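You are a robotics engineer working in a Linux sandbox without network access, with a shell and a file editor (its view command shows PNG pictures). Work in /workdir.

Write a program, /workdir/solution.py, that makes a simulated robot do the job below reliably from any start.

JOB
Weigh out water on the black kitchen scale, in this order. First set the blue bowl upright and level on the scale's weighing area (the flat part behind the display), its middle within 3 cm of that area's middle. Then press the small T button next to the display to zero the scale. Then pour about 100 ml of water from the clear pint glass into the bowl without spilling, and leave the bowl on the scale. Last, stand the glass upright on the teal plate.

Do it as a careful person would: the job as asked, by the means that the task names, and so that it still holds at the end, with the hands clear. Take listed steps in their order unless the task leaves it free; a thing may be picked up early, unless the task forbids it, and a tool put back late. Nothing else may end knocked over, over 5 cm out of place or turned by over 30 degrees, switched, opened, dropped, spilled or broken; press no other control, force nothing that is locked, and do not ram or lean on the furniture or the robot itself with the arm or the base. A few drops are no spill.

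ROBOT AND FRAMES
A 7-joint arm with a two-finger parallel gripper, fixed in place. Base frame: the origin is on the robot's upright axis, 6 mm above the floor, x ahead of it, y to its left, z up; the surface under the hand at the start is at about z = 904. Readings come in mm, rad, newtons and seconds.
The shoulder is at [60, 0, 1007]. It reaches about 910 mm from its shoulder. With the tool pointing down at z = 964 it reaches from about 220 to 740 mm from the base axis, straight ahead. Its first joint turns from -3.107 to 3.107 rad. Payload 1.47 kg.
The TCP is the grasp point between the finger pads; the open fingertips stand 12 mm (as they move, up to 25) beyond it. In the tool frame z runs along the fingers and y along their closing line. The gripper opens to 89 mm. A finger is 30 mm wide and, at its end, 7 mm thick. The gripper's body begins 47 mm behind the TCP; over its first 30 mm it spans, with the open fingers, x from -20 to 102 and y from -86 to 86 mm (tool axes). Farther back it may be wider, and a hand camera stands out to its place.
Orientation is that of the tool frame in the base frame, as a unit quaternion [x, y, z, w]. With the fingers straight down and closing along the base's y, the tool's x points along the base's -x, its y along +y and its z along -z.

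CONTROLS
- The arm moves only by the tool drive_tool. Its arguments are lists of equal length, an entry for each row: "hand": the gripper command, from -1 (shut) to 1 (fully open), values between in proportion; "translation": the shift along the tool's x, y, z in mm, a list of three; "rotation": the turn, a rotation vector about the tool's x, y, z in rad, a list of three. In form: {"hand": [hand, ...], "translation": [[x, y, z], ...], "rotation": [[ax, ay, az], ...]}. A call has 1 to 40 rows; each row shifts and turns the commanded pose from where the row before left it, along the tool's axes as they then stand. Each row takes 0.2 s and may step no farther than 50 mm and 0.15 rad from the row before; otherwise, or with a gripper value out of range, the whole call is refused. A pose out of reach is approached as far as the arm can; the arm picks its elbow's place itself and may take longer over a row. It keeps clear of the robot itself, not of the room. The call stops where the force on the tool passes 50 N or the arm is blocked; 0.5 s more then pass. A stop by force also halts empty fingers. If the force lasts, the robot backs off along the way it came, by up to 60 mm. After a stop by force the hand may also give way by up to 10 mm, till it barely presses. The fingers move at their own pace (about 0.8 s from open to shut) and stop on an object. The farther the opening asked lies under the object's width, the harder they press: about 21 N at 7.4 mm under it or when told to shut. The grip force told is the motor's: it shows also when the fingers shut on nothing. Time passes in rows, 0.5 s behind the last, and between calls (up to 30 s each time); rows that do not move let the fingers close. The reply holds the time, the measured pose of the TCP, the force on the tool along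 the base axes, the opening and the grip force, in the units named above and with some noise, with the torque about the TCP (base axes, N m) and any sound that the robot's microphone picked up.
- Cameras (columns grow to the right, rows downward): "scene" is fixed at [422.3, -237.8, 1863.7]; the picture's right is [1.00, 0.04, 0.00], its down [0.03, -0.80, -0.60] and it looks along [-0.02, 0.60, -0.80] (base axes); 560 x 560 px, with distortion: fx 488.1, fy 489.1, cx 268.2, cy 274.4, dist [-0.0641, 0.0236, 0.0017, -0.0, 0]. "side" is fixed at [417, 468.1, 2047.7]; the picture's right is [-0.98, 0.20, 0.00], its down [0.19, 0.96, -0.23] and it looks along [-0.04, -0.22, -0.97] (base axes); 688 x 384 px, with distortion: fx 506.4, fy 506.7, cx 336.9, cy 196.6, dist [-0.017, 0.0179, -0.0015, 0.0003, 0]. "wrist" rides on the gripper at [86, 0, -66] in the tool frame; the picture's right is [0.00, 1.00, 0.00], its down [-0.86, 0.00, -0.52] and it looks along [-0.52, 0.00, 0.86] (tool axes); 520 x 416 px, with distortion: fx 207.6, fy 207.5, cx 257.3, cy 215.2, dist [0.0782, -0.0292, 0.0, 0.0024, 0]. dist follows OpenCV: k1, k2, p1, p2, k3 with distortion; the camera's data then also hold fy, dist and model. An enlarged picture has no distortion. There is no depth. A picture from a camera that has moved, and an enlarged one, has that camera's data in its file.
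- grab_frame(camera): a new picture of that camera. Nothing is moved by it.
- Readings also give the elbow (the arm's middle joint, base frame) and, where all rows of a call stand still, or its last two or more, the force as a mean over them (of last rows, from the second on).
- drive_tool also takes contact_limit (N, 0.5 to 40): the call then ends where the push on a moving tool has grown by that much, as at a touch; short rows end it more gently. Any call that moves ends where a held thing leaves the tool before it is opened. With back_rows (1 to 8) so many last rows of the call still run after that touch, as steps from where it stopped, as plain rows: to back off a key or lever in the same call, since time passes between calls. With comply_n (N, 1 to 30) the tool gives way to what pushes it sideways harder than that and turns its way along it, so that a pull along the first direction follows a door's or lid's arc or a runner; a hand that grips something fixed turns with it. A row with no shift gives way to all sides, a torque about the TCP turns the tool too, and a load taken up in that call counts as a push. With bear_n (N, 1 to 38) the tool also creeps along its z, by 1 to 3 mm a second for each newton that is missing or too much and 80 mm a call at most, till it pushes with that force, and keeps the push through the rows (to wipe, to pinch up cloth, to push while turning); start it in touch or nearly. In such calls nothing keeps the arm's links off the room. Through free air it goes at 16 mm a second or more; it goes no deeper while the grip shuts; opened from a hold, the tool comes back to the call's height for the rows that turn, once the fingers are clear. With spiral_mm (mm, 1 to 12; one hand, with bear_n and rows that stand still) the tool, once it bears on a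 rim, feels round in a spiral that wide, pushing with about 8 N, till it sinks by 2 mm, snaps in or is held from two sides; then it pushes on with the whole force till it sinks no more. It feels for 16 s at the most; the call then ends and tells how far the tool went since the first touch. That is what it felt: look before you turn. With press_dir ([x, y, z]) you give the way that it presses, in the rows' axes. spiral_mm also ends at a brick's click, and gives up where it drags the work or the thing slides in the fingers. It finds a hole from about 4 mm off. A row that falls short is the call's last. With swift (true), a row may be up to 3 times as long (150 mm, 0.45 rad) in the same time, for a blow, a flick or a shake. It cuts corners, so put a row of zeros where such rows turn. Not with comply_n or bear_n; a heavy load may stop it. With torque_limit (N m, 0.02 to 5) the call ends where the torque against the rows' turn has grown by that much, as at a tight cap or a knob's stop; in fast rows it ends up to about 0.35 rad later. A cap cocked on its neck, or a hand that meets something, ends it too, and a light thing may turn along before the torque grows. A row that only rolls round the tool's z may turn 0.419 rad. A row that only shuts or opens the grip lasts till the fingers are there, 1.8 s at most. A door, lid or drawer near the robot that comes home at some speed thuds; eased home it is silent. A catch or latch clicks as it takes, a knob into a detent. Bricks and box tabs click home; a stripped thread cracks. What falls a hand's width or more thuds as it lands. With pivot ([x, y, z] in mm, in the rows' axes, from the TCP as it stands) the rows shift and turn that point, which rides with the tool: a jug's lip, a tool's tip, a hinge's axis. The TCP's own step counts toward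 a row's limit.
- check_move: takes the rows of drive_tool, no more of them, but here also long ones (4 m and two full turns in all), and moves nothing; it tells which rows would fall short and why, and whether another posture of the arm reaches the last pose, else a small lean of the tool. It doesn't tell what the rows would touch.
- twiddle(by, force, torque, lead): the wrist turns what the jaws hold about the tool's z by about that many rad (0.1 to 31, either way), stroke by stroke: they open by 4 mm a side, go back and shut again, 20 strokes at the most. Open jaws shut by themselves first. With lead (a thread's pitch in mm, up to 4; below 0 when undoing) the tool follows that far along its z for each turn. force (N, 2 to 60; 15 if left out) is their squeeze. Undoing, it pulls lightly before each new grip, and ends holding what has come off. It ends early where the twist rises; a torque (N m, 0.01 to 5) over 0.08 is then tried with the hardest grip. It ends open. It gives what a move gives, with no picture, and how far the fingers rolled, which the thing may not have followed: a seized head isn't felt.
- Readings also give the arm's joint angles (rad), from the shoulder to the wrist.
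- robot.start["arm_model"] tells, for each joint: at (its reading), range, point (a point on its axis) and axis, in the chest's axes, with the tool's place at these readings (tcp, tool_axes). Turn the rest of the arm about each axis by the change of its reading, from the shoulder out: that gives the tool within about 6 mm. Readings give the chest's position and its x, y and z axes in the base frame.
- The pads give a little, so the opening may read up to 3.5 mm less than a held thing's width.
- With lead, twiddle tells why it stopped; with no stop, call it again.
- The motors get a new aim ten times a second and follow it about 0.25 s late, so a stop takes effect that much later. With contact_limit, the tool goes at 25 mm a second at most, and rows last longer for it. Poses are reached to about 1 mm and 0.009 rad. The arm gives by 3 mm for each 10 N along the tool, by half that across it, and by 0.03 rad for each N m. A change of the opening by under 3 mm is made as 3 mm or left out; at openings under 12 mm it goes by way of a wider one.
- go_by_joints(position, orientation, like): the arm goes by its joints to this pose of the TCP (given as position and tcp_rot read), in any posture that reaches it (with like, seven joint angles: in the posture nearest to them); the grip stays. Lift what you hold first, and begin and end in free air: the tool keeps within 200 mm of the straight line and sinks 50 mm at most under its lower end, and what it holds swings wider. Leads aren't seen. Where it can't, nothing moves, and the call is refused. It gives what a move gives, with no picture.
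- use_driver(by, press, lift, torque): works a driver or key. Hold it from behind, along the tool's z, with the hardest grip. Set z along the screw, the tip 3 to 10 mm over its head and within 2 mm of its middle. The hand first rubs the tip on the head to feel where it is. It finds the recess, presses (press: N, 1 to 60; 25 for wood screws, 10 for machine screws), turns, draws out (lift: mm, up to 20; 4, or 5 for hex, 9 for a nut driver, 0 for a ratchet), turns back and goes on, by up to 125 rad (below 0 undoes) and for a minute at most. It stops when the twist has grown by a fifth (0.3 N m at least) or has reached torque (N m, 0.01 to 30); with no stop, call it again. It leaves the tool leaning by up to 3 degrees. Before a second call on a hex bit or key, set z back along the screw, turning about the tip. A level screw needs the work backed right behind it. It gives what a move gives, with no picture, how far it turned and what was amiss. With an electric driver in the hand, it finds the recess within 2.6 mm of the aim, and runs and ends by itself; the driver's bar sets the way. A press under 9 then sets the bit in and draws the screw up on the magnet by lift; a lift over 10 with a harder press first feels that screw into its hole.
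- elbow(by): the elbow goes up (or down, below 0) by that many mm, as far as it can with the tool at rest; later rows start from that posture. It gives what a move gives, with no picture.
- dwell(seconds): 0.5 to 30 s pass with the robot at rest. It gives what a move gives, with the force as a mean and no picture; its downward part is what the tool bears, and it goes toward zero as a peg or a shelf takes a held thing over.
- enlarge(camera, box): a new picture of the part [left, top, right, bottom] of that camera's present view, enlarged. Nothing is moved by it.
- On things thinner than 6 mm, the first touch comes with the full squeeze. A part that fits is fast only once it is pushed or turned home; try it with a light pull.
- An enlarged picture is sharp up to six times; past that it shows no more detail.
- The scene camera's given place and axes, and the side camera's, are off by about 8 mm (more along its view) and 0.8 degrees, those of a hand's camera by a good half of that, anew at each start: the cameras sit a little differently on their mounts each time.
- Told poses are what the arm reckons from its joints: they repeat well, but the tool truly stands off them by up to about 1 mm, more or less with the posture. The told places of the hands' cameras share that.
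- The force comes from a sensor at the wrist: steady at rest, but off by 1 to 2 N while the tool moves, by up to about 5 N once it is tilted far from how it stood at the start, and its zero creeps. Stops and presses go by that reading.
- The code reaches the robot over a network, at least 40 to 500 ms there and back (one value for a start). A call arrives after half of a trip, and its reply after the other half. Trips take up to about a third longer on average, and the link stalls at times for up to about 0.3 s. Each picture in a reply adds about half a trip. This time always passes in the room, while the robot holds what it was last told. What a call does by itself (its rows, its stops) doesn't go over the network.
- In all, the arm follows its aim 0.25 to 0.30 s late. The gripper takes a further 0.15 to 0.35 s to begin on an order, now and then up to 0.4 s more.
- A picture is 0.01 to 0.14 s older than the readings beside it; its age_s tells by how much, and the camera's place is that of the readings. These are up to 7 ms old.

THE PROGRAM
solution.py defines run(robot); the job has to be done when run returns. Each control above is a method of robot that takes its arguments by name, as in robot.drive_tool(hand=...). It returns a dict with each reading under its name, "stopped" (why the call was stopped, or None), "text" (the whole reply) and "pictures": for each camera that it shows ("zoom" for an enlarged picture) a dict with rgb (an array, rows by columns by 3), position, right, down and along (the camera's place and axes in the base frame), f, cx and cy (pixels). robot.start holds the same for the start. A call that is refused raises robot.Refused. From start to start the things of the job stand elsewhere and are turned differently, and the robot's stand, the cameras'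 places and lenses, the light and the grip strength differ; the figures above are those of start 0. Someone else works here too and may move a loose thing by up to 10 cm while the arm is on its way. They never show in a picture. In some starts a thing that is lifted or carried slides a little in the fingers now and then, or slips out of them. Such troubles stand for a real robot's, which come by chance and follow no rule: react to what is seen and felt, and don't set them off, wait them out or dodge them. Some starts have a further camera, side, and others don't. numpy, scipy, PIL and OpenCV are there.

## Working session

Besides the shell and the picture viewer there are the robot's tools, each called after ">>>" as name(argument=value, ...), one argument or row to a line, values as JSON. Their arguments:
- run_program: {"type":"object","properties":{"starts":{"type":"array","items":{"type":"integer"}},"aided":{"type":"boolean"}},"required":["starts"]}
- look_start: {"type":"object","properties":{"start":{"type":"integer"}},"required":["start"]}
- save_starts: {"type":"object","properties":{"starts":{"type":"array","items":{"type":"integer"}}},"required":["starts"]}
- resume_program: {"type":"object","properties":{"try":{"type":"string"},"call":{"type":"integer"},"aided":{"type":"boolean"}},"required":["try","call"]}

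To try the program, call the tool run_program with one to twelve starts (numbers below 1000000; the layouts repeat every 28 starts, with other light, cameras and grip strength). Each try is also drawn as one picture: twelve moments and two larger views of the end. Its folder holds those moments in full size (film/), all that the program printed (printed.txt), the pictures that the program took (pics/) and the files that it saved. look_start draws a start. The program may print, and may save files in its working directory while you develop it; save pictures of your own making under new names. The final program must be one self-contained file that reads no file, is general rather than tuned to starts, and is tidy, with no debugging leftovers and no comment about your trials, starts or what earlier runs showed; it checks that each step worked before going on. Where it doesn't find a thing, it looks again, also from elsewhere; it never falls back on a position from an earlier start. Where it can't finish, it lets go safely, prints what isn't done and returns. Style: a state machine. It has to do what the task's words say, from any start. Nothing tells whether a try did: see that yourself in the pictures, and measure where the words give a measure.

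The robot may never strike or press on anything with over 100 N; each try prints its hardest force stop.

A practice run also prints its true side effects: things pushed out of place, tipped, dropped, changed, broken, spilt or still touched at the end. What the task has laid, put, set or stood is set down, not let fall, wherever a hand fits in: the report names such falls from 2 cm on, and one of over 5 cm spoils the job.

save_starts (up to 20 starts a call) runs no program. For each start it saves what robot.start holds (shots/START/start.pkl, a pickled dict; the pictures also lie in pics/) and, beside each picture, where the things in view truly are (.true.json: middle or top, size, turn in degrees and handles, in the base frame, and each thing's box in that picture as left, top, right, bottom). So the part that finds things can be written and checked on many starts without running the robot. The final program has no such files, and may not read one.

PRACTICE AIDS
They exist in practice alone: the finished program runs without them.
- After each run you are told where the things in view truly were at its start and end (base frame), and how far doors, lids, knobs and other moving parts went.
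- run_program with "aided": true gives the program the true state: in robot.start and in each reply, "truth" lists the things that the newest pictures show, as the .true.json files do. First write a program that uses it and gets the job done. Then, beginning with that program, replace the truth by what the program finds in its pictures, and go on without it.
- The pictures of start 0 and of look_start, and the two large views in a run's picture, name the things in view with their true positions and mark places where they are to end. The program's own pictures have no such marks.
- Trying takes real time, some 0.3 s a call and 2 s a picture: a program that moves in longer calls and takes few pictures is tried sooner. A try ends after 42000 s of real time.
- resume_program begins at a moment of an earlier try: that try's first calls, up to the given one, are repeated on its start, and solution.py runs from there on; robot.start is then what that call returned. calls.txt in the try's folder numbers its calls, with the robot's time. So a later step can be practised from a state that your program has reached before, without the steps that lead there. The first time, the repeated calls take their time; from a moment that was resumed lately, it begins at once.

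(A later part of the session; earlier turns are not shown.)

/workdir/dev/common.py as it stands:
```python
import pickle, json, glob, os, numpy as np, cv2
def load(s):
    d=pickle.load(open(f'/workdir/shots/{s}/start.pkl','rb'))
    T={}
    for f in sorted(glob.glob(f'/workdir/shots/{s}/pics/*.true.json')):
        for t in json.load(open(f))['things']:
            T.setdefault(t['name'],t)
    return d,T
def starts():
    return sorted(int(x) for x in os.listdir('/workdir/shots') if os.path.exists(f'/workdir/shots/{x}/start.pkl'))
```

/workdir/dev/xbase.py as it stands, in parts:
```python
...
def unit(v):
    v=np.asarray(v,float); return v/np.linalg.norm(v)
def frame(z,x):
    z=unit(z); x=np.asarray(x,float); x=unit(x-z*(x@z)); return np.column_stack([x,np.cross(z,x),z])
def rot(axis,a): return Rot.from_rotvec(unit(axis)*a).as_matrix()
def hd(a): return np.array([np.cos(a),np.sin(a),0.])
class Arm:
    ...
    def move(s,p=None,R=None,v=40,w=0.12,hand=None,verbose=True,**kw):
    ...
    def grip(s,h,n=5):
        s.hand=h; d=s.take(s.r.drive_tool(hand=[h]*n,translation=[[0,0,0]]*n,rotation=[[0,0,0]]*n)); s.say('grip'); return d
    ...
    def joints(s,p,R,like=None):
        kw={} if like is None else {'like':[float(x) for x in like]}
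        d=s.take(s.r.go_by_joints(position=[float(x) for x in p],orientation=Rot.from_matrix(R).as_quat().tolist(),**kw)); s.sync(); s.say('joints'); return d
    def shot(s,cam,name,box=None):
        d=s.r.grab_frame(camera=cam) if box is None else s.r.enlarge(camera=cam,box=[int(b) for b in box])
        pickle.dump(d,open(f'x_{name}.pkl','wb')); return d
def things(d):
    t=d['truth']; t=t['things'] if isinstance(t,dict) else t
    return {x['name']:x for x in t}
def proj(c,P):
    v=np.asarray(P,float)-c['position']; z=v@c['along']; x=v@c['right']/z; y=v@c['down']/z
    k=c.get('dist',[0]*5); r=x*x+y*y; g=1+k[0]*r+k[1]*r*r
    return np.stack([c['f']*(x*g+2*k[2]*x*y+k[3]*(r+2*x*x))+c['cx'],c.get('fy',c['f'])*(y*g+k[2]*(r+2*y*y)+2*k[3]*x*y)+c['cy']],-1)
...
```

```bash
cd /workdir/runs/003_start0; ls . pics film; cut -c1-700 printed.txt | head -80; cat calls.txt | cut -c1-200
```

```text
.:
calls.txt
film
film.png
pics
printed.txt
solution.py
x_bowl1.pkl
x_glass1.pkl
x_glass2.pkl
x_glass3.pkl
x_scale1.pkl
x_scale2.pkl
x_scale2z.pkl
x_sz_bowl.pkl
x_sz_disp.pkl
x_sz_glass.pkl

film:
00_0s.png
01_0s.png
02_6s.png
03_6s.png
04_6s.png
05_6s.png
06_12s.png
07_12s.png
08_12s.png
09_12s.png
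10_17s.png
11_17s.png

pics:
000_scene.json
000_scene.png
000_side.json
000_side.png
000_wrist.json
000_wrist.png
001_zoom.json
001_zoom.png
002_zoom.json
002_zoom.png
003_zoom.json
003_zoom.png
005_wrist.json
005_wrist.png
007_wrist.json
007_wrist.png
008_zoom.json
008_zoom.png
012_wrist.json
012_wrist.png
014_wrist.json
014_wrist.png
017_wrist.json
017_wrist.png
019_wrist.json
019_wrist.png
[{'name': 'prep bowl', 'centre': [161.0, 530.0, 940.0], 'size': [160.0, 152.0, 71.0], 'yaw': -59.0, 'tilt': 0, 'foot_top_z': [904.0, 975.0]}, {'name': 'kitchen scale pan', 'top': [337.0, 433.0, 922.0], 'size': [146.0, 140.0], 'yaw': -45.0}, {'name': 'kitchen scale tare button', 'centre': [303.0, 321.0, 923.0], 'handles': [[303.0, 321.0, 925.0]], 'moves': 'slides', 'axis': [0.0, 0.0, -1.0], 'now': -0.0, 'shut_open': [0.0, 2.0]}, {'name': 'pint glass', 'centre': [367.0, 234.0, 978.0], 'size': [86.0, 82.0, 148.0], 'yaw': 154.0, 'tilt': 0, 'foot_top_z': [904.0, 1052.0]}, {'name': 'side plate', 'centre': [712.0, 303.0, 914.0], 'size': [190.0, 181.0, 20.0], 'yaw': -120.0, 'tilt': 0, 'foot_top_z': 
/workdir/runs/003_start0
0.7026793956756592 9.29 times; it has an f, cx and cy of its own {'zoom': {'position': array([ 422.3, -237.8, 1863.7]), 'right': array([0.9993, 0.0379, 0.    ]), 'down': array([ 0.0303, -0.7992, -0.6004]), 'along': array([-0.0228,  0.5999, -0.7997]), 'f': 4532.9, 'cx': 868.4, 'cy': -31.8, 'age_s': 0.094, 'rgb': (560, 560, 3)}}
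0.8082623481750488 5.58 times; it has an f, cx and cy of its own {'zoom': {'position': array([ 422.3, -237.8, 1863.7]), 'right': array([0.9993, 0.0379, 0.    ]), 'down': array([ 0.0303, -0.7992, -0.6004]), 'along': array([-0.0228,  0.5999, -0.7997]), 'f': 2722.1, 'cx': 387.7, 'cy': -136.8, 'age_s': 0.115, 'rgb': (560, 560, 3)}}
0.7128772735595703 5.54 times; it has an f, cx and cy of its own {'zoom': {'position': array([ 422.3, -237.8, 1863.7]), 'right': array([0.9993, 0.0379, 0.    ]), 'down': array([ 0.0303, -0.7992, -0.6004]), 'along': array([-0.0228,  0.5999, -0.7997]), 'f': 2705.8, 'cx': 805.2, 'cy': 433.2, 'age_s': 0.093, 'rgb': (560, 560, 3)}}
move err 0.2 0.003 t 2.9 p [256.3, 366.3, 1152.0] F [-0.2, -0.3, -0.3] T [0.05, -0.03, 0.0] w 88.7 0.1 q [1.422, -0.183, -0.298, 1.696, -0.052, 1.62, -2.8] None 
time_s: 2.9
position: [256.3, 366.3, 1152.0]
tcp_rot: [-0.383, 0.924, 0.001, -0.001]
wrist_force: [-0.2, -0.3, -0.3]
torque: [0.05, -0.03, 0.0]
gripper_width: 88.7
grasp_force: 0.1
joint angles: [1.422, -0.183, -0.298, 1.696, -0.052, 1.62, -2.8]
elbow: [75.1, -5.9, 1303.9]
joints allow a turn about the tool's z of: [5.934, -0.175]
chest position: [0.1, 0.0, 1007.0]
chest axes: [[1.0, 0.0, 0.0], [0.0, 1.0, 0.0], [0.0, 0.0, 1.0]] dict_keys(['stopped', 'text', 'time_s', 'position', 'tcp_rot', 'wrist_force', 'torque', 'gripper_width', 'grasp_force', 'joint angles', 'elbow', "joints allow a turn about the tool's z of", 'chest position', 'chest axes', 'truth', 'pictures']) dict_keys([])
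taken
move err 0.5 0.002 t 4.4 p [256.4, 366.3, 1042.4] F [-0.3, 0.0, -0.1] T [-0.02, -0.04, 0.0] w 88.7 0.1 q [1.393, -0.225, -0.283, 2.051, -0.063, 1.306, -2.791] None 
{'zoom': {'position': array([ 194.4,  305.3, 1108.8]), 'right': array([-0.7057,  0.7084,  0.0015]), 'down': array([0.6064, 0.6031, 0.5183]), 'along': array([ 0.3662,  0.3667, -0.8552]), 'f': 548.8, 'cx': 289.3, 'cy': 269.1, 'age_s': 0.122, 'rgb': (417, 520, 3)}}
move err 0.4 0.002 t 6.3 p [256.1, 366.5, 1171.8] F [-0.5, 0.0, -0.3] T [0.01, -0.07, 0.0] w 88.7 0.1 q [1.374, -0.159, -0.258, 1.616, -0.04, 1.679, -2.812] None 
move err 0.9 0.002 t 7.9 p [160.3, 530.5, 1140.3] F [-0.4, 0.0, 0.0] T [0.01, -0.06, 0.0] w 88.7 0.0 q [1.543, 0.286, -0.209, 1.185, 0.058, 1.679, -2.578] None 
move err 0.5 0.004 t 10.8 p [366.6, 233.9, 1197.8] F [-0.2, -0.2, -0.3] T [0.04, -0.02, 0.0] w 88.7 0.1 q [1.635, -0.332, -0.744, 1.595, -0.223, 1.789, -3.06] None 
move err 0.4 0.001 t 12.4 p [428.0, 294.5, 1138.1] F [-0.2, -0.1, -0.3] T [0.02, -0.06, 0.0] w 88.7 0.0 q [2.381, -0.246, -1.504, 1.534, -0.244, 1.623, -3.06] None 
move err 1.2 0.004 t 14.3 p [309.4, 177.2, 1138.6] F [-0.4, 0.0, -0.2] T [0.0, -0.05, 0.0] w 88.7 0.1 q [1.745, -0.801, -0.634, 2.018, -0.454, 1.789, -2.761] None 
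time_s: 17.1
position: [310.0, 177.2, 1137.9]
tcp_rot: [-0.383, 0.924, 0.001, 0.001]
wrist_force: [-0.3, -0.2, -0.1]
mean force: [-0.28, -0.02, -0.1]
torque: [0.03, -0.04, 0.0]
gripper_width: 88.7
grasp_force: 0.1
joint angles: [1.747, -0.799, -0.639, 2.016, -0.452, 1.791, -2.763]
elbow: [122.9, -172.1, 1240.9]
chest position: [0.1, -0.1, 1007.0]
chest axes: [[1.0, 0.0, 0.0], [0.0, 1.0, 0.0], [0.0, 0.0, 1.0]]
{'stopped': None, 'text': 'would fall short: row 1 (row 1: joint 1 at its end (1 is at the shoulder); short by 652.0 mm and 0.0 rad; no clear posture reaches the last pose from here)', 'would fall short': 'row 1 (row 1: joint 1 at its end (1 is at the shoulder); short by 652.0 mm and 0.0 rad; no clear posture reaches the last pose from here)', 'truth': [{'name': 'prep bowl', 'centre': [161.0, 530.0, 940.0], 'size': [160.0, 152.0, 71.0], 'yaw': -59.0, 'tilt': 0, 'foot_top_z': [904.0, 975.0]}, {'name': 'kitchen scale pan', 'top': [337.0, 433.0, 922.0], 'size': [146.0, 140.0], 'yaw': -45.0}, {'name': 'kitchen scale tare button', 'centre': [303.0, 321.0, 923.0], 'handles': [[303.0, 321.0, 925.0]
1 0.1 s enlarge
2 0.3 s enlarge
3 0.5 s enlarge
4 2.9 s drive_tool
5 3.0 s grab_frame
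6 4.4 s drive_tool
7 4.5 s grab_frame
8 4.7 s enlarge
9 6.3 s drive_tool
10 7.9 s drive_tool
11 8.1 s grab_frame
12 10.8 s drive_tool
13 10.9 s grab_frame
14 12.4 s drive_tool
15 12.6 s grab_frame
16 14.3 s drive_tool
17 14.4 s grab_frame
18 17.1 s dwell
19 17.4 s check_move
```

View /workdir/runs/003_start0/film.png

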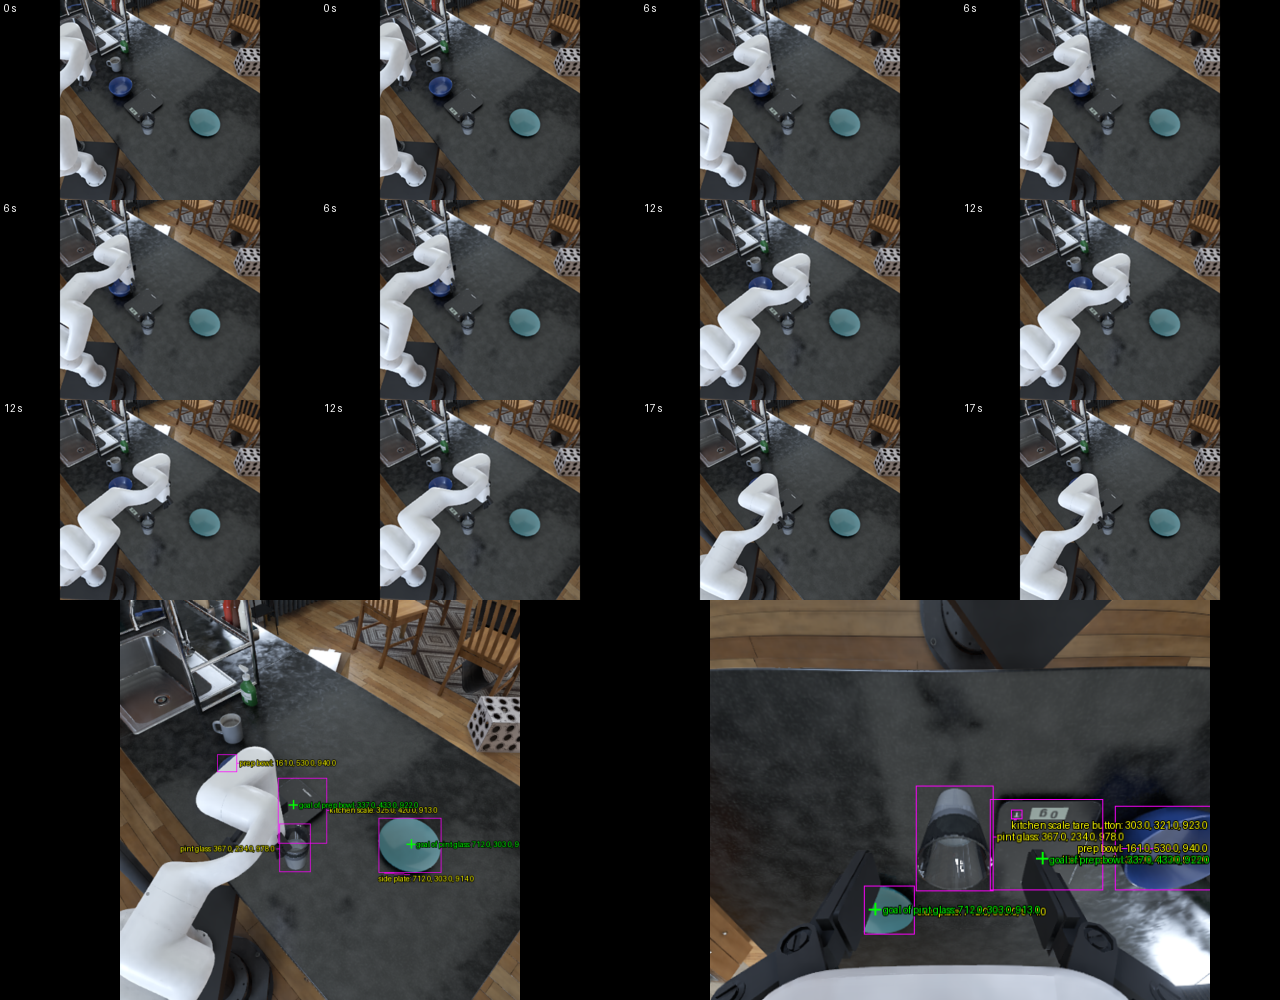

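```bash
cd /workdir; cat > dev/mont.py <<'E'
import sys,cv2,numpy as np
def mont(ims,cols=3,w=520,h=416,out='/tmp/m.png',labels=None):
    T=[]
    for i,im in enumerate(ims):
        s=min(w/im.shape[1],h/im.shape[0]); r=cv2.resize(im,None,fx=s,fy=s,interpolation=cv2.INTER_AREA if s<1 else cv2.INTER_CUBIC)
        if r.ndim==2: r=np.dstack([r]*3)
        t=np.zeros((h,w,3),np.uint8); t[:r.shape[0],:r.shape[1]]=r[:h,:w]
        if labels: cv2.putText(t,str(labels[i]),(3,14),0,0.45,(0,255,255),1)
        T.append(t)
    while len(T)%cols: T.append(np.zeros((h,w,3),np.uint8))
    cv2.imwrite(out,np.vstack([np.hstack(T[i:i+cols]) for i in range(0,len(T),cols)]))
if __name__=='__main__':
    cols,w,h=map(int,sys.argv[1:4]); F=sys.argv[4:]
    mont([cv2.imread(f) for f in F],cols,w,h,labels=[f.split('/')[-1] for f in F])
E
cd runs/003_start0/pics; python3 /workdir/dev/mont.py 3 520 416 001_zoom.png 002_zoom.png 005_wrist.png 007_wrist.png 008_zoom.png 012_wrist.png 014_wrist.png 017_wrist.png 019_wrist.png
```

```text
(no output)
```

View /tmp/m.png

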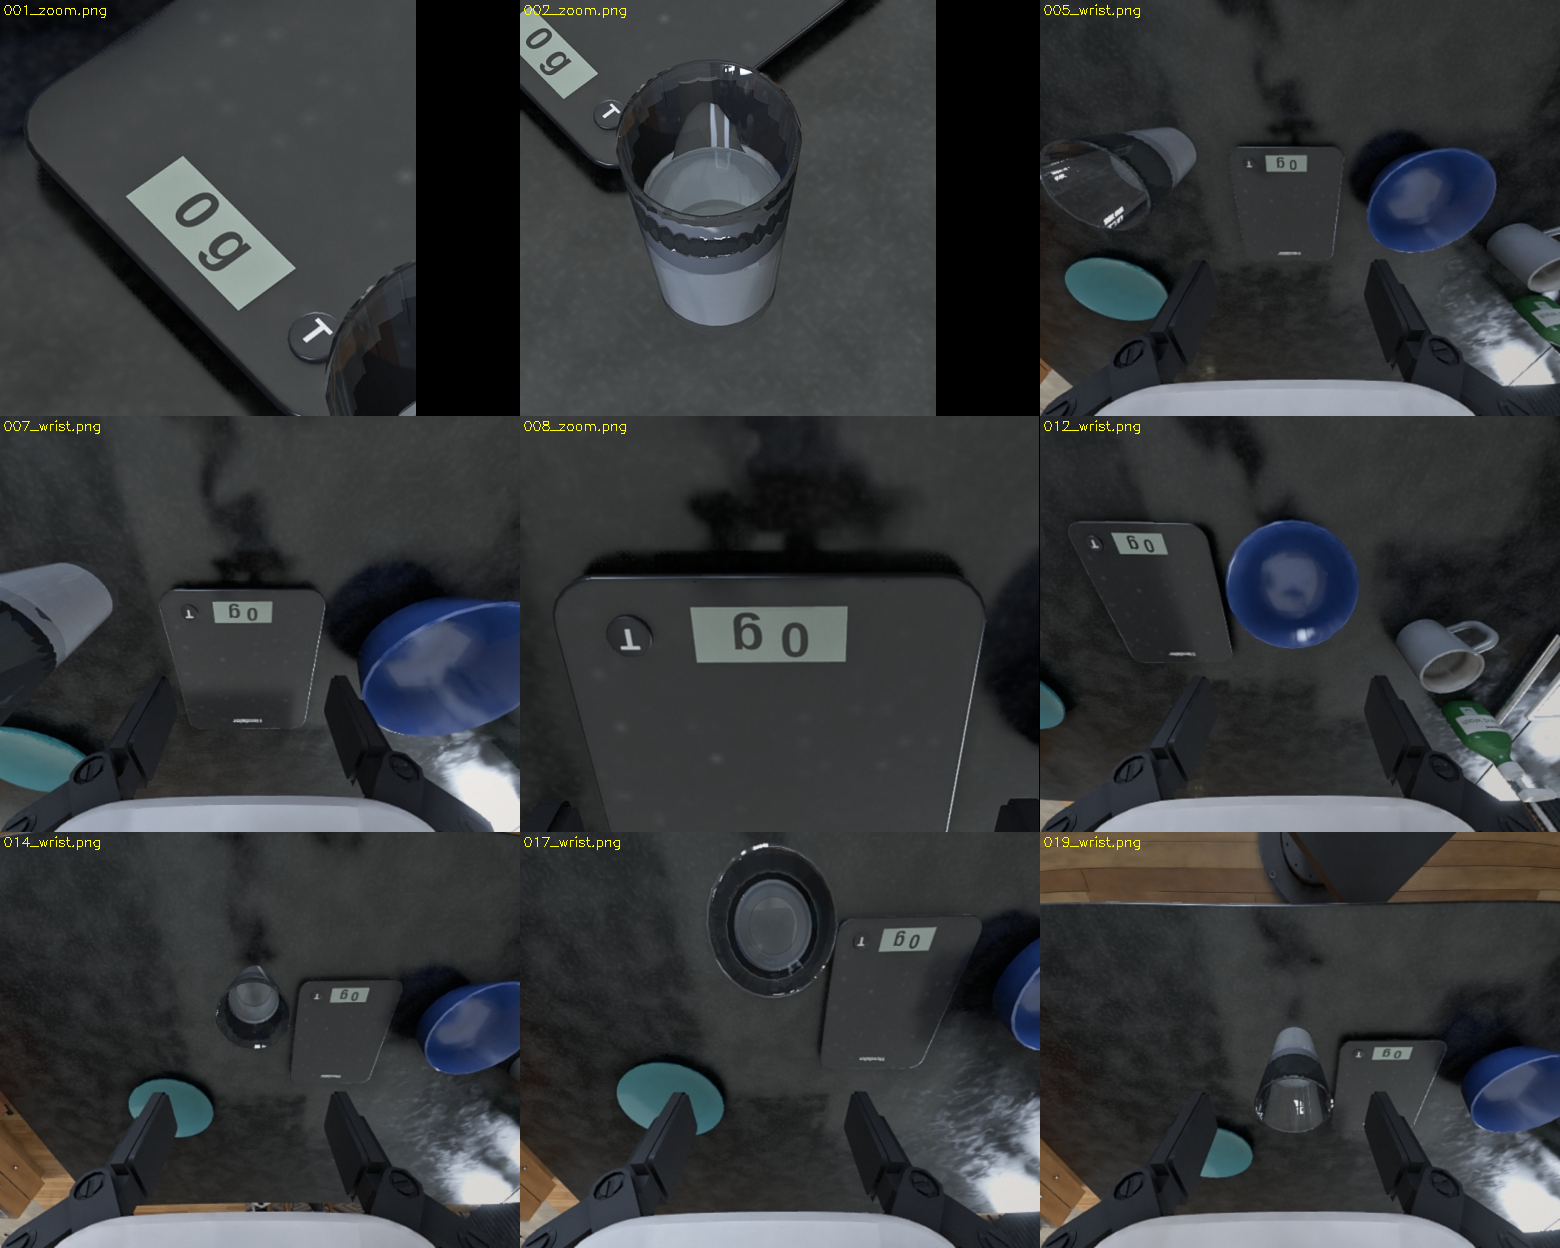

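```bash
cd /workdir; cat >> dev/xbase.py <<'E'
def rodr(a,t):
    K=np.array([[0,-a[2],a[1]],[a[2],0,-a[0]],[-a[1],a[0],0]]); return np.eye(3)+np.sin(t)*K+(1-np.cos(t))*K@K
class Kin:
    def __init__(s,start):
        m=start['arm_model']; o=np.array(start['chest position'])
        s.at=np.array(m['at']); s.lim=np.array(m['range']); s.pt=np.array(m['point'])+o; s.ax=np.array([unit(a) for a in m['axis']])
        s.tcp=np.array(m['tcp'])+o; s.R0=np.array(m['tool_axes']).T
    def fk(s,q):
        R=np.eye(3);t=np.zeros(3);P=[];A=[]
        for i in range(7):
            P.append(R@s.pt[i]+t);A.append(R@s.ax[i])
            Ri=rodr(s.ax[i],q[i]-s.at[i]); t=t+R@(s.pt[i]-Ri@s.pt[i]); R=R@Ri
        return R@s.tcp+t,R@s.R0,np.array(P),np.array(A)
    def ik(s,p,R,q,n=60,wt=(1,1,0.05,1,1,1,1)):
        q=np.array(q,float); W=np.array(wt)
        for _ in range(n):
            a,B,P,A=s.fk(q); e=np.r_[(p-a)/300,Rot.from_matrix(R@B.T).as_rotvec()]
            if np.linalg.norm(e)<1e-3: return q,True
            J=np.vstack([np.cross(A,a-P).T/300,A.T])*W
            dq=W*(J.T@np.linalg.solve(J@J.T+1e-3*np.eye(6),e)); dq*=min(1,0.4/np.abs(dq).max())
            q=np.clip(q+dq,s.lim[:,0]+0.03,s.lim[:,1]-0.03)
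        return q,False
def rays(c,uv):
    K=np.array([[c['f'],0,c['cx']],[0,c.get('fy',c['f']),c['cy']],[0,0,1]])
    n=cv2.undistortPoints(np.asarray(uv,float).reshape(-1,1,2),K,np.array(c.get('dist',[0.]*5),float)).reshape(-1,2)
    return n[:,:1]*c['right']+n[:,1:]*c['down']+c['along']
def onz(c,uv,z):
    r=rays(c,uv); return c['position']+r*((z-c['position'][2])/r[:,2:])
E
cd dev; python3 -c "
from common import *
from xbase import *
np.set_printoptions(precision=2,suppress=True,linewidth=200)
d,T=load(0);K=Kin(d)
print(K.fk([2.381, -0.246, -1.504, 1.534, -0.244, 1.623, -3.06])[0],K.fk([1.747, -0.799, -0.639, 2.016, -0.452, 1.791, -2.763])[::2])
for r in (300,380,460,540,640,740,800,860,890):
  for off in (10,20,40,60,80,100):
    q,ok=K.ik(np.array([60+r,0,985.]),frame(hd(np.radians(off)),Z),[-0.4,0.2,0,1.5,2.0,1.2,0.0],200)
    if ok: print(r,off,q,K.fk(q)[2][[3,5]].round().tolist())
"

```

```text
[ 427.72  294.55 1138.11] (array([ 310.2 ,  176.89, 1137.73]), array([[  60.1 ,   -0.1 , 1007.  ],
       [  60.1 ,   -0.1 , 1007.  ],
       [  96.94, -206.84, 1211.39],
       [ 122.59, -172.43, 1241.55],
       [ 280.3 ,  106.86, 1384.51],
       [ 280.3 ,  106.86, 1384.51],
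       [ 310.37,  176.79, 1287.53]]))
300 40 [-0.98 -0.55 -0.    3.09  1.48  1.64 -2.53] [[-0.0, 91.0, 1284.0], [143.0, -125.0, 1047.0]]
300 60 [-0.93 -0.18 -0.    2.78  1.21  1.78 -2.64] [[60.0, 0.0, 1305.0], [205.0, -195.0, 1052.0]]
300 80 [-0.82  0.07 -0.    2.49  1.01  1.91 -2.66] [[109.0, -53.0, 1296.0], [282.0, -237.0, 1052.0]]
300 100 [-0.68  0.26 -0.    2.22  0.83  2.05 -2.67] [[158.0, -79.0, 1277.0], [369.0, -249.0, 1053.0]]
380 10 [-0.16 -0.7   0.    3.12  2.71  0.9  -2.86] [[-87.0, 24.0, 1265.0], [193.0, -22.0, 1058.0]]
380 20 [-0.37 -0.61  0.    3.09  2.31  1.09 -2.68] [[-56.0, 44.0, 1278.0], [196.0, -52.0, 1053.0]]
380 40 [-0.66 -0.29 -0.    2.89  1.75  1.46 -2.61] [[33.0, 21.0, 1303.0], [226.0, -129.0, 1050.0]]
380 60 [-0.72 -0.01 -0.    2.6   1.41  1.67 -2.6 ] [[97.0, -32.0, 1301.0], [282.0, -194.0, 1050.0]]
380 80 [-0.67  0.22 -0.    2.29  1.16  1.85 -2.58] [[151.0, -72.0, 1281.0], [357.0, -236.0, 1049.0]]
380 100 [-0.58  0.43 -0.    1.98  0.96  2.05 -2.56] [[202.0, -93.0, 1251.0], [442.0, -250.0, 1049.0]]
460 10 [-0.13 -0.3   0.    2.86  2.78  1.02 -2.94] [[23.0, 5.0, 1302.0], [274.0, -28.0, 1060.0]]
460 20 [-0.27 -0.25  0.    2.83  2.44  1.12 -2.79] [[39.0, 6.0, 1304.0], [279.0, -60.0, 1056.0]]
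460 40 [-0.48 -0.06 -0.    2.66  1.91  1.37 -2.63] [[90.0, -16.0, 1303.0], [307.0, -130.0, 1051.0]]
460 60 [-0.57  0.16 -0.    2.38  1.53  1.6  -2.55] [[144.0, -54.0, 1288.0], [360.0, -192.0, 1048.0]]
460 80 [-0.56  0.39 -0.    2.05  1.27  1.82 -2.48] [[195.0, -86.0, 1258.0], [431.0, -235.0, 1045.0]]
460 100 [-0.51  0.62 -0.    1.69  1.07  2.06 -2.43] [[246.0, -103.0, 1215.0], [514.0, -252.0, 1043.0]]
540 10 [-0.1  -0.04  0.    2.59  2.82  1.01 -2.96] [[101.0, -4.0, 1302.0], [355.0, -30.0, 1060.0]]
540 20 [-0.2  -0.    0.    2.56  2.51  1.08 -2.81] [[111.0, -11.0, 1300.0], [360.0, -61.0, 1057.0]]
540 40 [-0.38  0.14 -0.    2.4   1.99  1.3  -2.6 ] [[147.0, -34.0, 1290.0], [386.0, -129.0, 1050.0]]
540 60 [-0.47  0.34 -0.    2.13  1.61  1.54 -2.47] [[192.0, -67.0, 1265.0], [436.0, -190.0, 1045.0]]
540 80 [-0.48  0.58 -0.    1.77  1.35  1.79 -2.37] [[240.0, -95.0, 1224.0], [505.0, -234.0, 1040.0]]
540 100 [-0.45  0.85 -0.    1.31  1.19  2.08 -2.26] [[290.0, -111.0, 1160.0], [585.0, -253.0, 1033.0]]
640 10 [-0.07  0.24  0.    2.23  2.83  0.92 -2.95] [[181.0, -9.0, 1279.0], [454.0, -29.0, 1060.0]]
640 20 [-0.15  0.27  0.    2.2   2.54  0.99 -2.78] [[187.0, -19.0, 1275.0], [459.0, -59.0, 1056.0]]
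640 40 [-0.29  0.39 -0.    2.05  2.04  1.21 -2.53] [[213.0, -45.0, 1258.0], [483.0, -125.0, 1047.0]]
640 60 [-0.38  0.59 -0.    1.76  1.67  1.47 -2.35] [[251.0, -76.0, 1222.0], [530.0, -187.0, 1038.0]]
640 80 [-0.41  0.86 -0.    1.3   1.44  1.76 -2.18] [[296.0, -102.0, 1157.0], [596.0, -232.0, 1029.0]]
740 10 [-0.05  0.52 -0.    1.8   2.82  0.78 -2.91] [[251.0, -10.0, 1235.0], [554.0, -25.0, 1059.0]]
740 20 [-0.11  0.54 -0.    1.78  2.52  0.85 -2.7 ] [[255.0, -21.0, 1231.0], [557.0, -54.0, 1054.0]]
740 40 [-0.23  0.66 -0.    1.62  2.03  1.1  -2.4 ] [[276.0, -50.0, 1206.0], [578.0, -119.0, 1041.0]]
740 60 [-0.31  0.89 -0.    1.26  1.69  1.4  -2.16] [[309.0, -81.0, 1150.0], [622.0, -182.0, 1027.0]]
800 10 [-0.04  0.71 -0.    1.49  2.79  0.66 -2.86] [[290.0, -9.0, 1195.0], [613.0, -22.0, 1058.0]]
800 20 [-0.09  0.73 -0.    1.47  2.47  0.75 -2.62] [[294.0, -21.0, 1190.0], [615.0, -49.0, 1051.0]]
800 40 [-0.2   0.86 -0.    1.29  1.99  1.02 -2.27] [[311.0, -50.0, 1158.0], [634.0, -114.0, 1034.0]]
800 60 [-0.28  1.21 -0.    0.72  1.66  1.35 -1.94] [[341.0, -82.0, 1061.0], [675.0, -178.0, 1013.0]]
860 10 [-0.02  0.96 -0.    1.06  2.71  0.49 -2.75] [[330.0, -6.0, 1133.0], [672.0, -14.0, 1055.0]]
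860 20 [-0.06  0.97 -0.    1.06  2.37  0.61 -2.46] [[331.0, -18.0, 1128.0], [672.0, -40.0, 1044.0]]
860 40 [-0.17  1.16 -0.    0.79  1.88  0.93 -2.05] [[346.0, -49.0, 1076.0], [688.0, -107.0, 1020.0]]
890 10 [-0.01  1.16 -0.    0.7   2.58  0.34 -2.6 ] [[350.0, -2.0, 1075.0], [700.0, -4.0, 1050.0]]
890 20 [-0.05  1.17 -0.    0.73  2.23  0.51 -2.3 ] [[350.0, -14.0, 1074.0], [699.0, -31.0, 1035.0]]
```

```bash
cd /workdir/dev; python3 -c "
from common import *
from xbase import *
from mont import mont
d,T=load(0)
L=lambda n:list(pickle.load(open(f'/workdir/runs/003_start0/x_{n}.pkl','rb'))['pictures'].values())[0]
pan=np.array(T['kitchen scale pan']['top']); yaw=np.radians(T['kitchen scale pan']['yaw']);ex,ey=hd(yaw),hd(yaw+np.pi/2)
ims=[]
for n in ('scale2z','scale2'):
    c=L(n); X,Y=np.meshgrid(np.arange(-100,100,1/3),np.arange(110,-140,-1/3))
    u=proj(c,pan+X[...,None]*ex+Y[...,None]*ey).astype(np.float32)
    im=cv2.remap(c['rgb'],u[...,0],u[...,1],cv2.INTER_LINEAR)
    m=(im[...,1]>95).astype(np.uint8); k,l,st,ce=cv2.connectedComponentsWithStats(m)
    for i in range(1,k):
        if st[i,4]>100: print(n,st[i,0]/3-100,(st[i,0]+st[i,2])/3-100,110-st[i,1]/3,110-(st[i,1]+st[i,3])/3,ce[i,0]/3-100,110-ce[i,1]/3)
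    ims.append(im[...,::-1])
ims.append(L('sz_bowl')['rgb'][...,::-1])
mont(ims,3,480,600)
"

```

```text
scale2z -76.66666666666667 -75.33333333333333 4.0 -93.33333333333334 -76.0443864229765 -39.9952132288947
scale2z -24.66666666666667 33.33333333333334 -88.33333333333334 -111.66666666666666 4.329575462116608 -100.04028708781905
scale2z -7.333333333333329 -3.0 -93.0 -103.0 -5.332329317269071 -97.77208835341366
scale2z 54.0 61.66666666666666 -94.0 -103.0 57.69949494949495 -97.17424242424241
scale2z 10.333333333333329 15.0 -95.66666666666666 -103.0 12.468253968253975 -99.28439153439152
scale2 -15.666666666666671 24.66666666666667 71.66666666666666 63.0 4.758411082838563 67.14744133446425
scale2 -76.66666666666667 -74.0 63.0 44.66666666666667 -75.49546044098574 54.2905317769131
scale2 -76.33333333333333 -74.0 42.0 27.33333333333333 -75.40037243947859 34.78957169459963
scale2 -76.66666666666667 -74.0 26.66666666666667 8.666666666666671 -75.44520547945206 17.267123287671225
scale2 -76.66666666666667 -74.33333333333333 8.0 -7.0 -75.6892911010558 0.7601809954751246
scale2 -76.66666666666667 -74.0 -14.0 -36.66666666666666 -75.59291187739464 -25.551724137931018
scale2 -76.66666666666667 -74.33333333333333 -44.66666666666666 -55.33333333333334 -75.58397932816537 -49.61498708010336
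scale2 -24.66666666666667 33.66666666666666 -88.66666666666666 -112.33333333333334 4.397727639520994 -100.40160098124659
scale2 -7.333333333333329 -2.6666666666666714 -93.33333333333334 -103.66666666666666 -5.061032863849775 -98.2901408450704
scale2 54.0 62.0 -94.0 -103.66666666666666 57.84444444444446 -97.51555555555555
scale2 10.333333333333329 15.333333333333329 -96.33333333333334 -103.66666666666666 12.70410628019323 -99.82246376811597
scale2 36.0 66.66666666666666 -122.66666666666666 -123.66666666666666 50.96461824953445 -123.14711359404097
```

View /tmp/m.png

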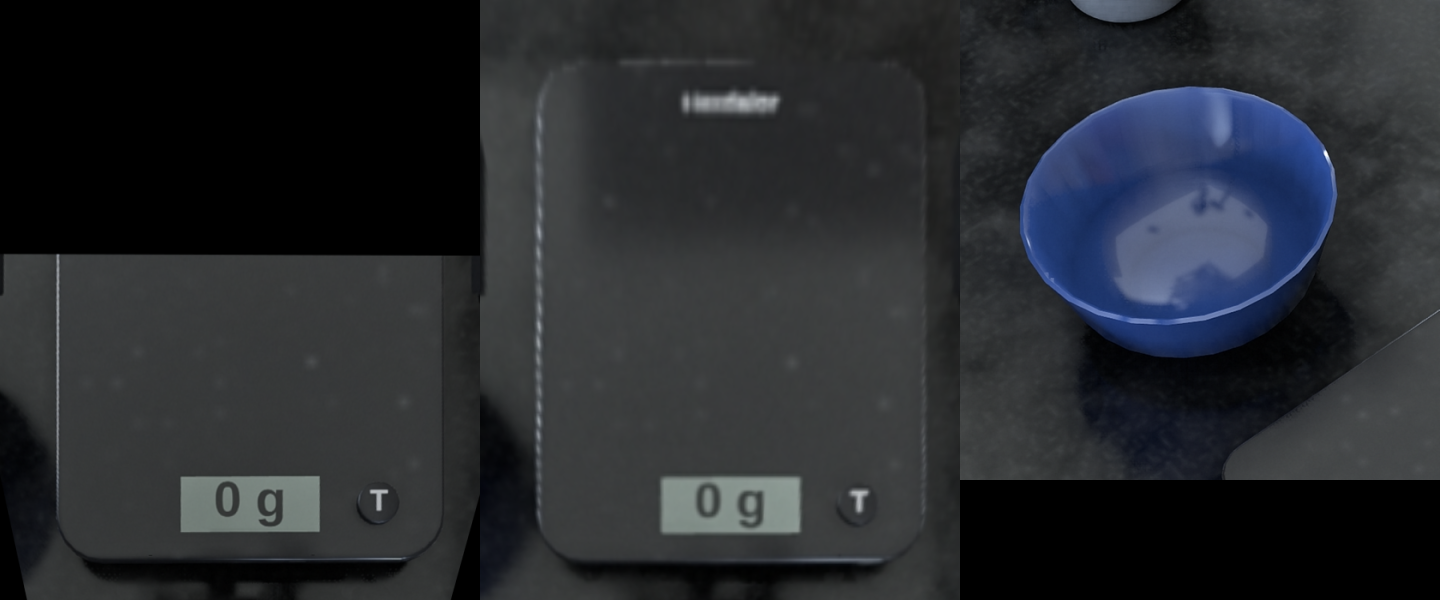

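```bash
cd /workdir; cat > dev/x2.py <<'E'
def run(robot):
    A=Arm(robot); T=things(robot.start); K=Kin(robot.start)
    pan=np.array(T['kitchen scale pan']['top']); yaw=np.radians(T['kitchen scale pan']['yaw'])
    ex,ey=hd(yaw),hd(yaw+np.pi/2); z0=pan[2]-18
    g=np.array(T['pint glass']['centre']); g[2]=z0
    b=np.array(T['prep bowl']['centre'])
    az=np.arctan2(g[1],g[0]-60); h=az+np.radians(45); R=frame(hd(h),Z)
    p=g-hd(h)*110+Z*300
    q,ok=K.ik(p,R,[az-0.5,0,0,2.5,2,1.3,-2.6],200); print(q,ok)
    d=A.joints(p,R,q); print(d['text'])
    A.shot('scene','a')
    A.move(g-hd(h)*110+Z*70); 
    c=A.shot('wrist','b')['pictures']['wrist']; A.shot('scene','b2'); A.shot('side','b3')
    u=proj(c,g+Z*74); A.shot('wrist','bz',[u[0]-120,u[1]-125,u[0]+120,u[1]+80])
    u=proj(c,b); A.shot('wrist','bowlz',[max(0,u[0]-50),u[1]-40,u[0]+50,u[1]+40])
    print(robot.dwell(seconds=2)['mean force'])
    A.move(g+Z*70-hd(h)*2,v=15); A.shot('wrist','c')
    A.grip(-1); print(things(A.d)['pint glass']); A.shot('wrist','d')
    for cam in ('scene','side'):
        u=proj(robot.start['pictures'][cam],A.p-hd(h)*100); A.shot(cam,'d'+cam,[u[0]-100,u[1]-100,u[0]+100,u[1]+100])
    A.move(A.cp+Z*30,v=10)
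    for i in range(6):
        d=robot.dwell(seconds=4);print(d['mean force'],d['torque'],things(d)['pint glass'])
    A.move(A.cp+Z*90,v=20)
    R2=R@rot(Z,0.7); A.move(None,R2,w=0.05); A.shot('wrist','e')
    for i in range(3):
        d=robot.dwell(seconds=4);print(d['mean force'],d['torque'],things(d)['pint glass'])
    for cam in ('scene','side'):
        u=proj(robot.start['pictures'][cam],A.p-hd(h)*100); A.shot(cam,'e'+cam,[u[0]-100,u[1]-100,u[0]+100,u[1]+100])
    A.move(None,R,w=0.05); A.move(g+Z*80,v=20); A.move(g+Z*65,v=2,contact_limit=4); A.grip(1); print(things(A.d)['pint glass'])
    A.move(A.cp-hd(h)*100)
E
cat dev/xbase.py dev/x2.py > solution.py
```

```text
(no output)
```

>>> run_program(
  starts=[8],
  aided=true,
)

```text
start 8: the program crashed; ended at 5 s after 8 calls; force stops 0; side effects: none; picture: runs/004_start8/film.png
truly, at the start (base frame, mm): prep bowl middle [213.0, 548.0, 947.0], turned -129.0 degrees; kitchen scale pan top [404.0, 387.0, 929.0], turned -49.0 degrees; kitchen scale tare button middle [361.0, 277.0, 930.0], slid to -0.0 (shut 0.0, open 2.0); pint glass middle [555.0, 79.0, 985.0], turned 61.0 degrees; side plate middle [724.0, 347.0, 921.0], turned 144.0 degrees; kitchen scale middle [390.0, 375.0, 920.0], turned -49.0 degrees
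truly, at the end (base frame, mm): prep bowl middle [213.0, 548.0, 947.0], turned -129.0 degrees; kitchen scale pan top [404.0, 387.0, 929.0], turned -49.0 degrees; kitchen scale tare button middle [361.0, 277.0, 930.0], slid to -0.0 (shut 0.0, open 2.0); pint glass middle [555.0, 79.0, 985.0], turned 61.0 degrees; side plate middle [724.0, 347.0, 921.0], turned 144.0 degrees; kitchen scale middle [390.0, 375.0, 920.0], turned -49.0 degrees
truly, parts that move: kitchen scale tare button slides from 0 (shut) to 2 (open) mm: -0 at the start, -0 to -0 on the way, -0 at the end
[-6.34142667e-01 -3.87408697e-01 -1.05806402e-03  2.34781856e+00
  1.56739967e+00  1.57807476e+00 -1.96044683e+00] True
joints t 2.5 p [490.6, -10.2, 1211.0] F [-0.3, 1.5, -1.0] T [0.15, -0.05, -0.16] w 88.8 0.1 q [-0.6, -0.386, -0.03, 2.346, 1.562, 1.569, -1.963] None 
time_s: 2.5
position: [490.6, -10.2, 1211.0]
tcp_rot: [0.629, 0.322, 0.63, -0.321]
wrist_force: [-0.3, 1.5, -1.0]
torque: [0.15, -0.05, -0.16]
gripper_width: 88.8
grasp_force: 0.1
joint angles: [-0.6, -0.386, -0.03, 2.346, 1.562, 1.569, -1.963]
elbow: [8.2, 33.0, 1297.9]
chest position: [-0.0, -0.1, 1007.1]
chest axes: [[1.0, -0.0001, 0.0], [0.0001, 1.0, 0.0], [0.0, 0.0, 1.0]]
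move err 0.8 0.003 t 4.5 p [489.8, -9.7, 981.2] F [-0.3, 1.4, -1.3] T [0.17, -0.07, -0.15] w 88.8 0.0 q [-0.571, 0.059, -0.066, 2.532, 1.564, 1.583, -2.597] None 
Traceback (most recent call last):
  File "solution.py", line 98, in run
    u=proj(c,b); A.shot('wrist','bowlz',[max(0,u[0]-50),u[1]-40,u[0]+50,u[1]+40])
                 ~~~~~~^^^^^^^^^^^^^^^^^^^^^^^^^^^^^^^^^^^^^^^^^^^^^^^^^^^^^^^^^^
  File "solution.py", line 42, in shot
    d=s.r.grab_frame(camera=cam) if box is None else s.r.enlarge(camera=cam,box=[int(b) for b in box])
                                                     ~~~~~~~~~~~^^^^^^^^^^^^^^^^^^^^^^^^^^^^^^^^^^^^^^
Refused: -8 is not a number from 0 to 520
```

```bash
cd /workdir; python3 - <<'E'
s=open('dev/xbase.py').read()
s=s.replace("""    def shot(s,cam,name,box=None):
""","""    def shot(s,cam,name,box=None):
        if box is not None:
            H,W=s.r.start['pictures'][cam]['rgb'].shape[:2] if cam in s.r.start['pictures'] else {'wrist':(416,520),'scene':(560,560),'side':(384,688)}[cam]
            box=np.clip(box,0,[W,H,W,H])
            if box[2]-box[0]<10 or box[3]-box[1]<10: return None
""")
open('dev/xbase.py','w').write(s)
s=open('dev/x2.py').read()
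s+="""    A.move(A.cp+Z*200); h=np.arctan2(b[1],b[0]-60)+0.9; R=frame(hd(h),Z)@rot(Z,np.pi/2)
    A.move(np.r_[b[:2],z0+270]-hd(h)*220,R); A.move(A.cp-Z*150); c=A.shot('wrist','f')['pictures']['wrist']
    u=proj(c,b); A.shot('wrist','bowlz',[u[0]-90,u[1]-90,u[0]+90,u[1]+90])
"""
open('dev/x2.py','w').write(s)
E
cat dev/xbase.py dev/x2.py > solution.py; fc-list | head; find / -name "*.ttf" -o -name "*.otf" 2>/dev/null | head
```

```text
(no output)
```

>>> run_program(
  starts=[8],
  aided=true,
)

```text
start 8: the program ran to its end; ended at 80 s after 39 calls; force stops 0; side effects: none; picture: runs/005_start8/film.png
truly, at the start (base frame, mm): prep bowl middle [213.0, 548.0, 947.0], turned -129.0 degrees; kitchen scale pan top [404.0, 387.0, 929.0], turned -49.0 degrees; kitchen scale tare button middle [361.0, 277.0, 930.0], slid to -0.0 (shut 0.0, open 2.0); pint glass middle [555.0, 79.0, 985.0], turned 61.0 degrees; side plate middle [724.0, 347.0, 921.0], turned 144.0 degrees; kitchen scale middle [390.0, 375.0, 920.0], turned -49.0 degrees
truly, at the end (base frame, mm): prep bowl middle [213.0, 548.0, 947.0], turned -129.0 degrees; kitchen scale pan top [404.0, 387.0, 929.0], turned -49.0 degrees; kitchen scale tare button middle [361.0, 277.0, 930.0], slid to -0.0 (shut 0.0, open 2.0); pint glass middle [556.0, 81.0, 985.0], turned 61.0 degrees; side plate middle [724.0, 347.0, 921.0], turned 144.0 degrees; kitchen scale middle [390.0, 375.0, 920.0], turned -49.0 degrees; mug middle [156.0, 734.0, 955.0], turned 171.0 degrees
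truly, parts that move: kitchen scale tare button slides from 0 (shut) to 2 (open) mm: -0 at the start, -0 to -0 on the way, -0 at the end
 61.0, 'tilt': 0, 'foot_top_z': [941.0, 1089.0]}
move err 1.6 0.007 t 42.6 p [552.9, 78.6, 1100.6] F [-0.3, 1.8, -6.0] T [0.11, -0.04, -0.18] w 73.2 21.8 q [-0.377, -0.185, 0.089, 2.433, 1.798, 1.318, -2.272] None 
move err 0.6 0.009 t 46.2 p [553.8, 78.0, 1100.9] F [0.1, 2.2, -6.3] T [0.11, -0.1, -0.17] w 73.2 21.9 q [-0.358, -0.176, 0.068, 2.423, 1.787, 1.321, -1.571] None 
[-0.12, 2.05, -6.06] [0.09, -0.06, -0.19] {'name': 'pint glass', 'centre': [557.0, 78.0, 1104.0], 'size': [86.0, 82.0, 148.0], 'yaw': 60.0, 'tilt': 40, 'foot_top_z': [1018.0, 1190.0]}
[-0.13, 2.06, -6.04] [0.1, -0.07, -0.16] {'name': 'pint glass', 'centre': [557.0, 78.0, 1104.0], 'size': [86.0, 82.0, 148.0], 'yaw': 60.0, 'tilt': 40, 'foot_top_z': [1018.0, 1190.0]}
[-0.13, 2.09, -6.01] [0.08, -0.06, -0.22] {'name': 'pint glass', 'centre': [557.0, 78.0, 1104.0], 'size': [86.0, 82.0, 148.0], 'yaw': 60.0, 'tilt': 40, 'foot_top_z': [1018.0, 1190.0]}
move err 0.6 0.005 t 63.7 p [553.7, 78.0, 1101.0] F [0.0, 1.8, -6.0] T [0.11, -0.02, -0.15] w 73.2 22.0 q [-0.361, -0.178, 0.072, 2.426, 1.791, 1.323, -2.274] None 
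move err 0.9 0.008 t 65.7 p [554.5, 79.7, 990.8] F [-0.2, 2.1, -5.7] T [0.07, 0.0, -0.18] w 73.2 21.7 q [-0.356, 0.08, 0.059, 2.466, 1.841, 1.388, -2.571] None 
move err 5.3 0.008 t 67.9 p [554.4, 79.8, 981.2] F [0.1, 1.8, -4.4] T [0.11, -0.03, -0.14] w 73.2 22.1 q [-0.356, 0.106, 0.059, 2.466, 1.843, 1.393, -2.595] stopped in row 8: the force on the tool changed by as much as was asked; the commanded pose now lies on the row's line, as far along as the tool got 
grip t 69.9 p [554.3, 79.8, 981.2] F [-0.2, 2.3, -0.8] T [0.12, -0.04, -0.21] w 88.8 0.1 q [-0.356, 0.106, 0.059, 2.466, 1.843, 1.393, -2.595] None 
{'name': 'pint glass', 'centre': [556.0, 81.0, 985.0], 'size': [86.0, 82.0, 148.0], 'yaw': 61.0, 'tilt': 0, 'foot_top_z': [911.0, 1060.0]}
move err 0.7 0.003 t 71.1 p [495.0, -1.3, 981.1] F [-0.1, 2.0, -0.9] T [0.13, -0.04, -0.18] w 88.8 0.1 q [-0.508, 0.054, -0.096, 2.536, 1.59, 1.566, -2.588] None 
move err 1.0 0.003 t 73.5 p [496.0, -1.6, 1180.3] F [-0.4, 2.1, -1.0] T [0.15, -0.06, -0.21] w 88.8 0.0 q [-0.487, -0.358, -0.096, 2.395, 1.562, 1.517, -2.037] None 
move err 1.7 0.005 t 77.3 p [342.9, 371.3, 1180.2] F [0.9, 1.3, -0.5] T [0.06, 0.04, 0.24] w 88.8 0.1 q [-0.061, 0.012, 0.403, 2.023, 1.435, 1.827, -0.48] None 
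move err 0.5 0.002 t 79.5 p [342.5, 370.3, 1030.9] F [0.9, 1.3, -0.7] T [0.07, 0.05, 0.25] w 88.8 0.1 q [-0.023, 0.246, 0.4, 2.152, 1.316, 1.682, -0.81] None
```

```bash
cd /workdir/runs/005_start8; sed -n 15,28p printed.txt | cut -c1-220; ls pics/*.png; cd pics; python3 /workdir/dev/mont.py 3 520 416 $(ls *.png | grep -v -e 000 -e side -e 002)
```

```text
move err 0.8 0.005 t 4.5 p [490.3, -9.4, 980.6] F [-0.1, 1.8, -1.3] T [0.17, -0.07, -0.15] w 88.8 0.0 q [-0.567, 0.059, -0.066, 2.532, 1.567, 1.58, -2.594] None 
[-0.41, 1.84, -0.89]
move err 1.3 0.008 t 9.8 p [553.2, 78.5, 981.0] F [0.0, 1.9, -1.0] T [0.14, -0.04, -0.14] w 88.8 0.0 q [-0.391, 0.103, 0.093, 2.47, 1.843, 1.389, -2.601] None 
grip t 11.9 p [553.7, 78.1, 981.2] F [0.2, 1.4, -1.0] T [0.15, 0.0, -0.17] w 73.2 21.8 q [-0.391, 0.103, 0.091, 2.47, 1.843, 1.389, -2.597] None 
{'name': 'pint glass', 'centre': [555.0, 80.0, 985.0], 'size': [86.0, 82.0, 148.0], 'yaw': 61.0, 'tilt': 0, 'foot_top_z': [911.0, 1060.0]}
move err 1.7 0.007 t 13.5 p [553.6, 79.1, 1011.2] F [-0.2, 1.6, -6.2] T [0.14, -0.05, -0.15] w 73.2 21.7 q [-0.386, 0.019, 0.093, 2.473, 1.838, 1.368, -2.517] None 
[-0.08, 1.66, -6.25] [0.15, -0.06, -0.16] {'name': 'pint glass', 'centre': [555.0, 80.0, 1015.0], 'size': [86.0, 82.0, 148.0], 'yaw': 61.0, 'tilt': 0, 'foot_top_z': [941.0, 1089.0]}
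[-0.07, 1.71, -6.29] [0.13, -0.05, -0.17] {'name': 'pint glass', 'centre': [555.0, 80.0, 1015.0], 'size': [86.0, 82.0, 148.0], 'yaw': 61.0, 'tilt': 0, 'foot_top_z': [941.0, 1089.0]}
[-0.03, 1.74, -6.27] [0.13, -0.05, -0.15] {'name': 'pint glass', 'centre': [555.0, 80.0, 1015.0], 'size': [86.0, 82.0, 148.0], 'yaw': 61.0, 'tilt': 0, 'foot_top_z': [941.0, 1089.0]}
[-0.08, 1.74, -6.25] [0.15, -0.07, -0.14] {'name': 'pint glass', 'centre': [555.0, 80.0, 1015.0], 'size': [86.0, 82.0, 148.0], 'yaw': 61.0, 'tilt': 0, 'foot_top_z': [941.0, 1089.0]}
[-0.09, 1.77, -6.22] [0.13, -0.05, -0.15] {'name': 'pint glass', 'centre': [555.0, 80.0, 1015.0], 'size': [86.0, 82.0, 148.0], 'yaw': 61.0, 'tilt': 0, 'foot_top_z': [941.0, 1089.0]}
[-0.12, 1.77, -6.21] [0.14, -0.06, -0.16] {'name': 'pint glass', 'centre': [555.0, 80.0, 1015.0], 'size': [86.0, 82.0, 148.0], 'yaw': 61.0, 'tilt': 0, 'foot_top_z': [941.0, 1089.0]}
move err 1.6 0.007 t 42.6 p [552.9, 78.6, 1100.6] F [-0.3, 1.8, -6.0] T [0.11, -0.04, -0.18] w 73.2 21.8 q [-0.377, -0.185, 0.089, 2.433, 1.798, 1.318, -2.272] None 
move err 0.6 0.009 t 46.2 p [553.8, 78.0, 1100.9] F [0.1, 2.2, -6.3] T [0.11, -0.1, -0.17] w 73.2 21.9 q [-0.358, -0.176, 0.068, 2.423, 1.787, 1.321, -1.571] None 
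pics/000_scene.png
pics/000_side.png
pics/000_wrist.png
pics/002_scene.png
pics/004_wrist.png
pics/005_scene.png
pics/006_side.png
pics/007_zoom.png
pics/011_wrist.png
pics/013_wrist.png
pics/014_zoom.png
pics/015_zoom.png
pics/029_wrist.png
pics/035_zoom.png
pics/036_zoom.png
pics/048_wrist.png
pics/049_zoom.png
```

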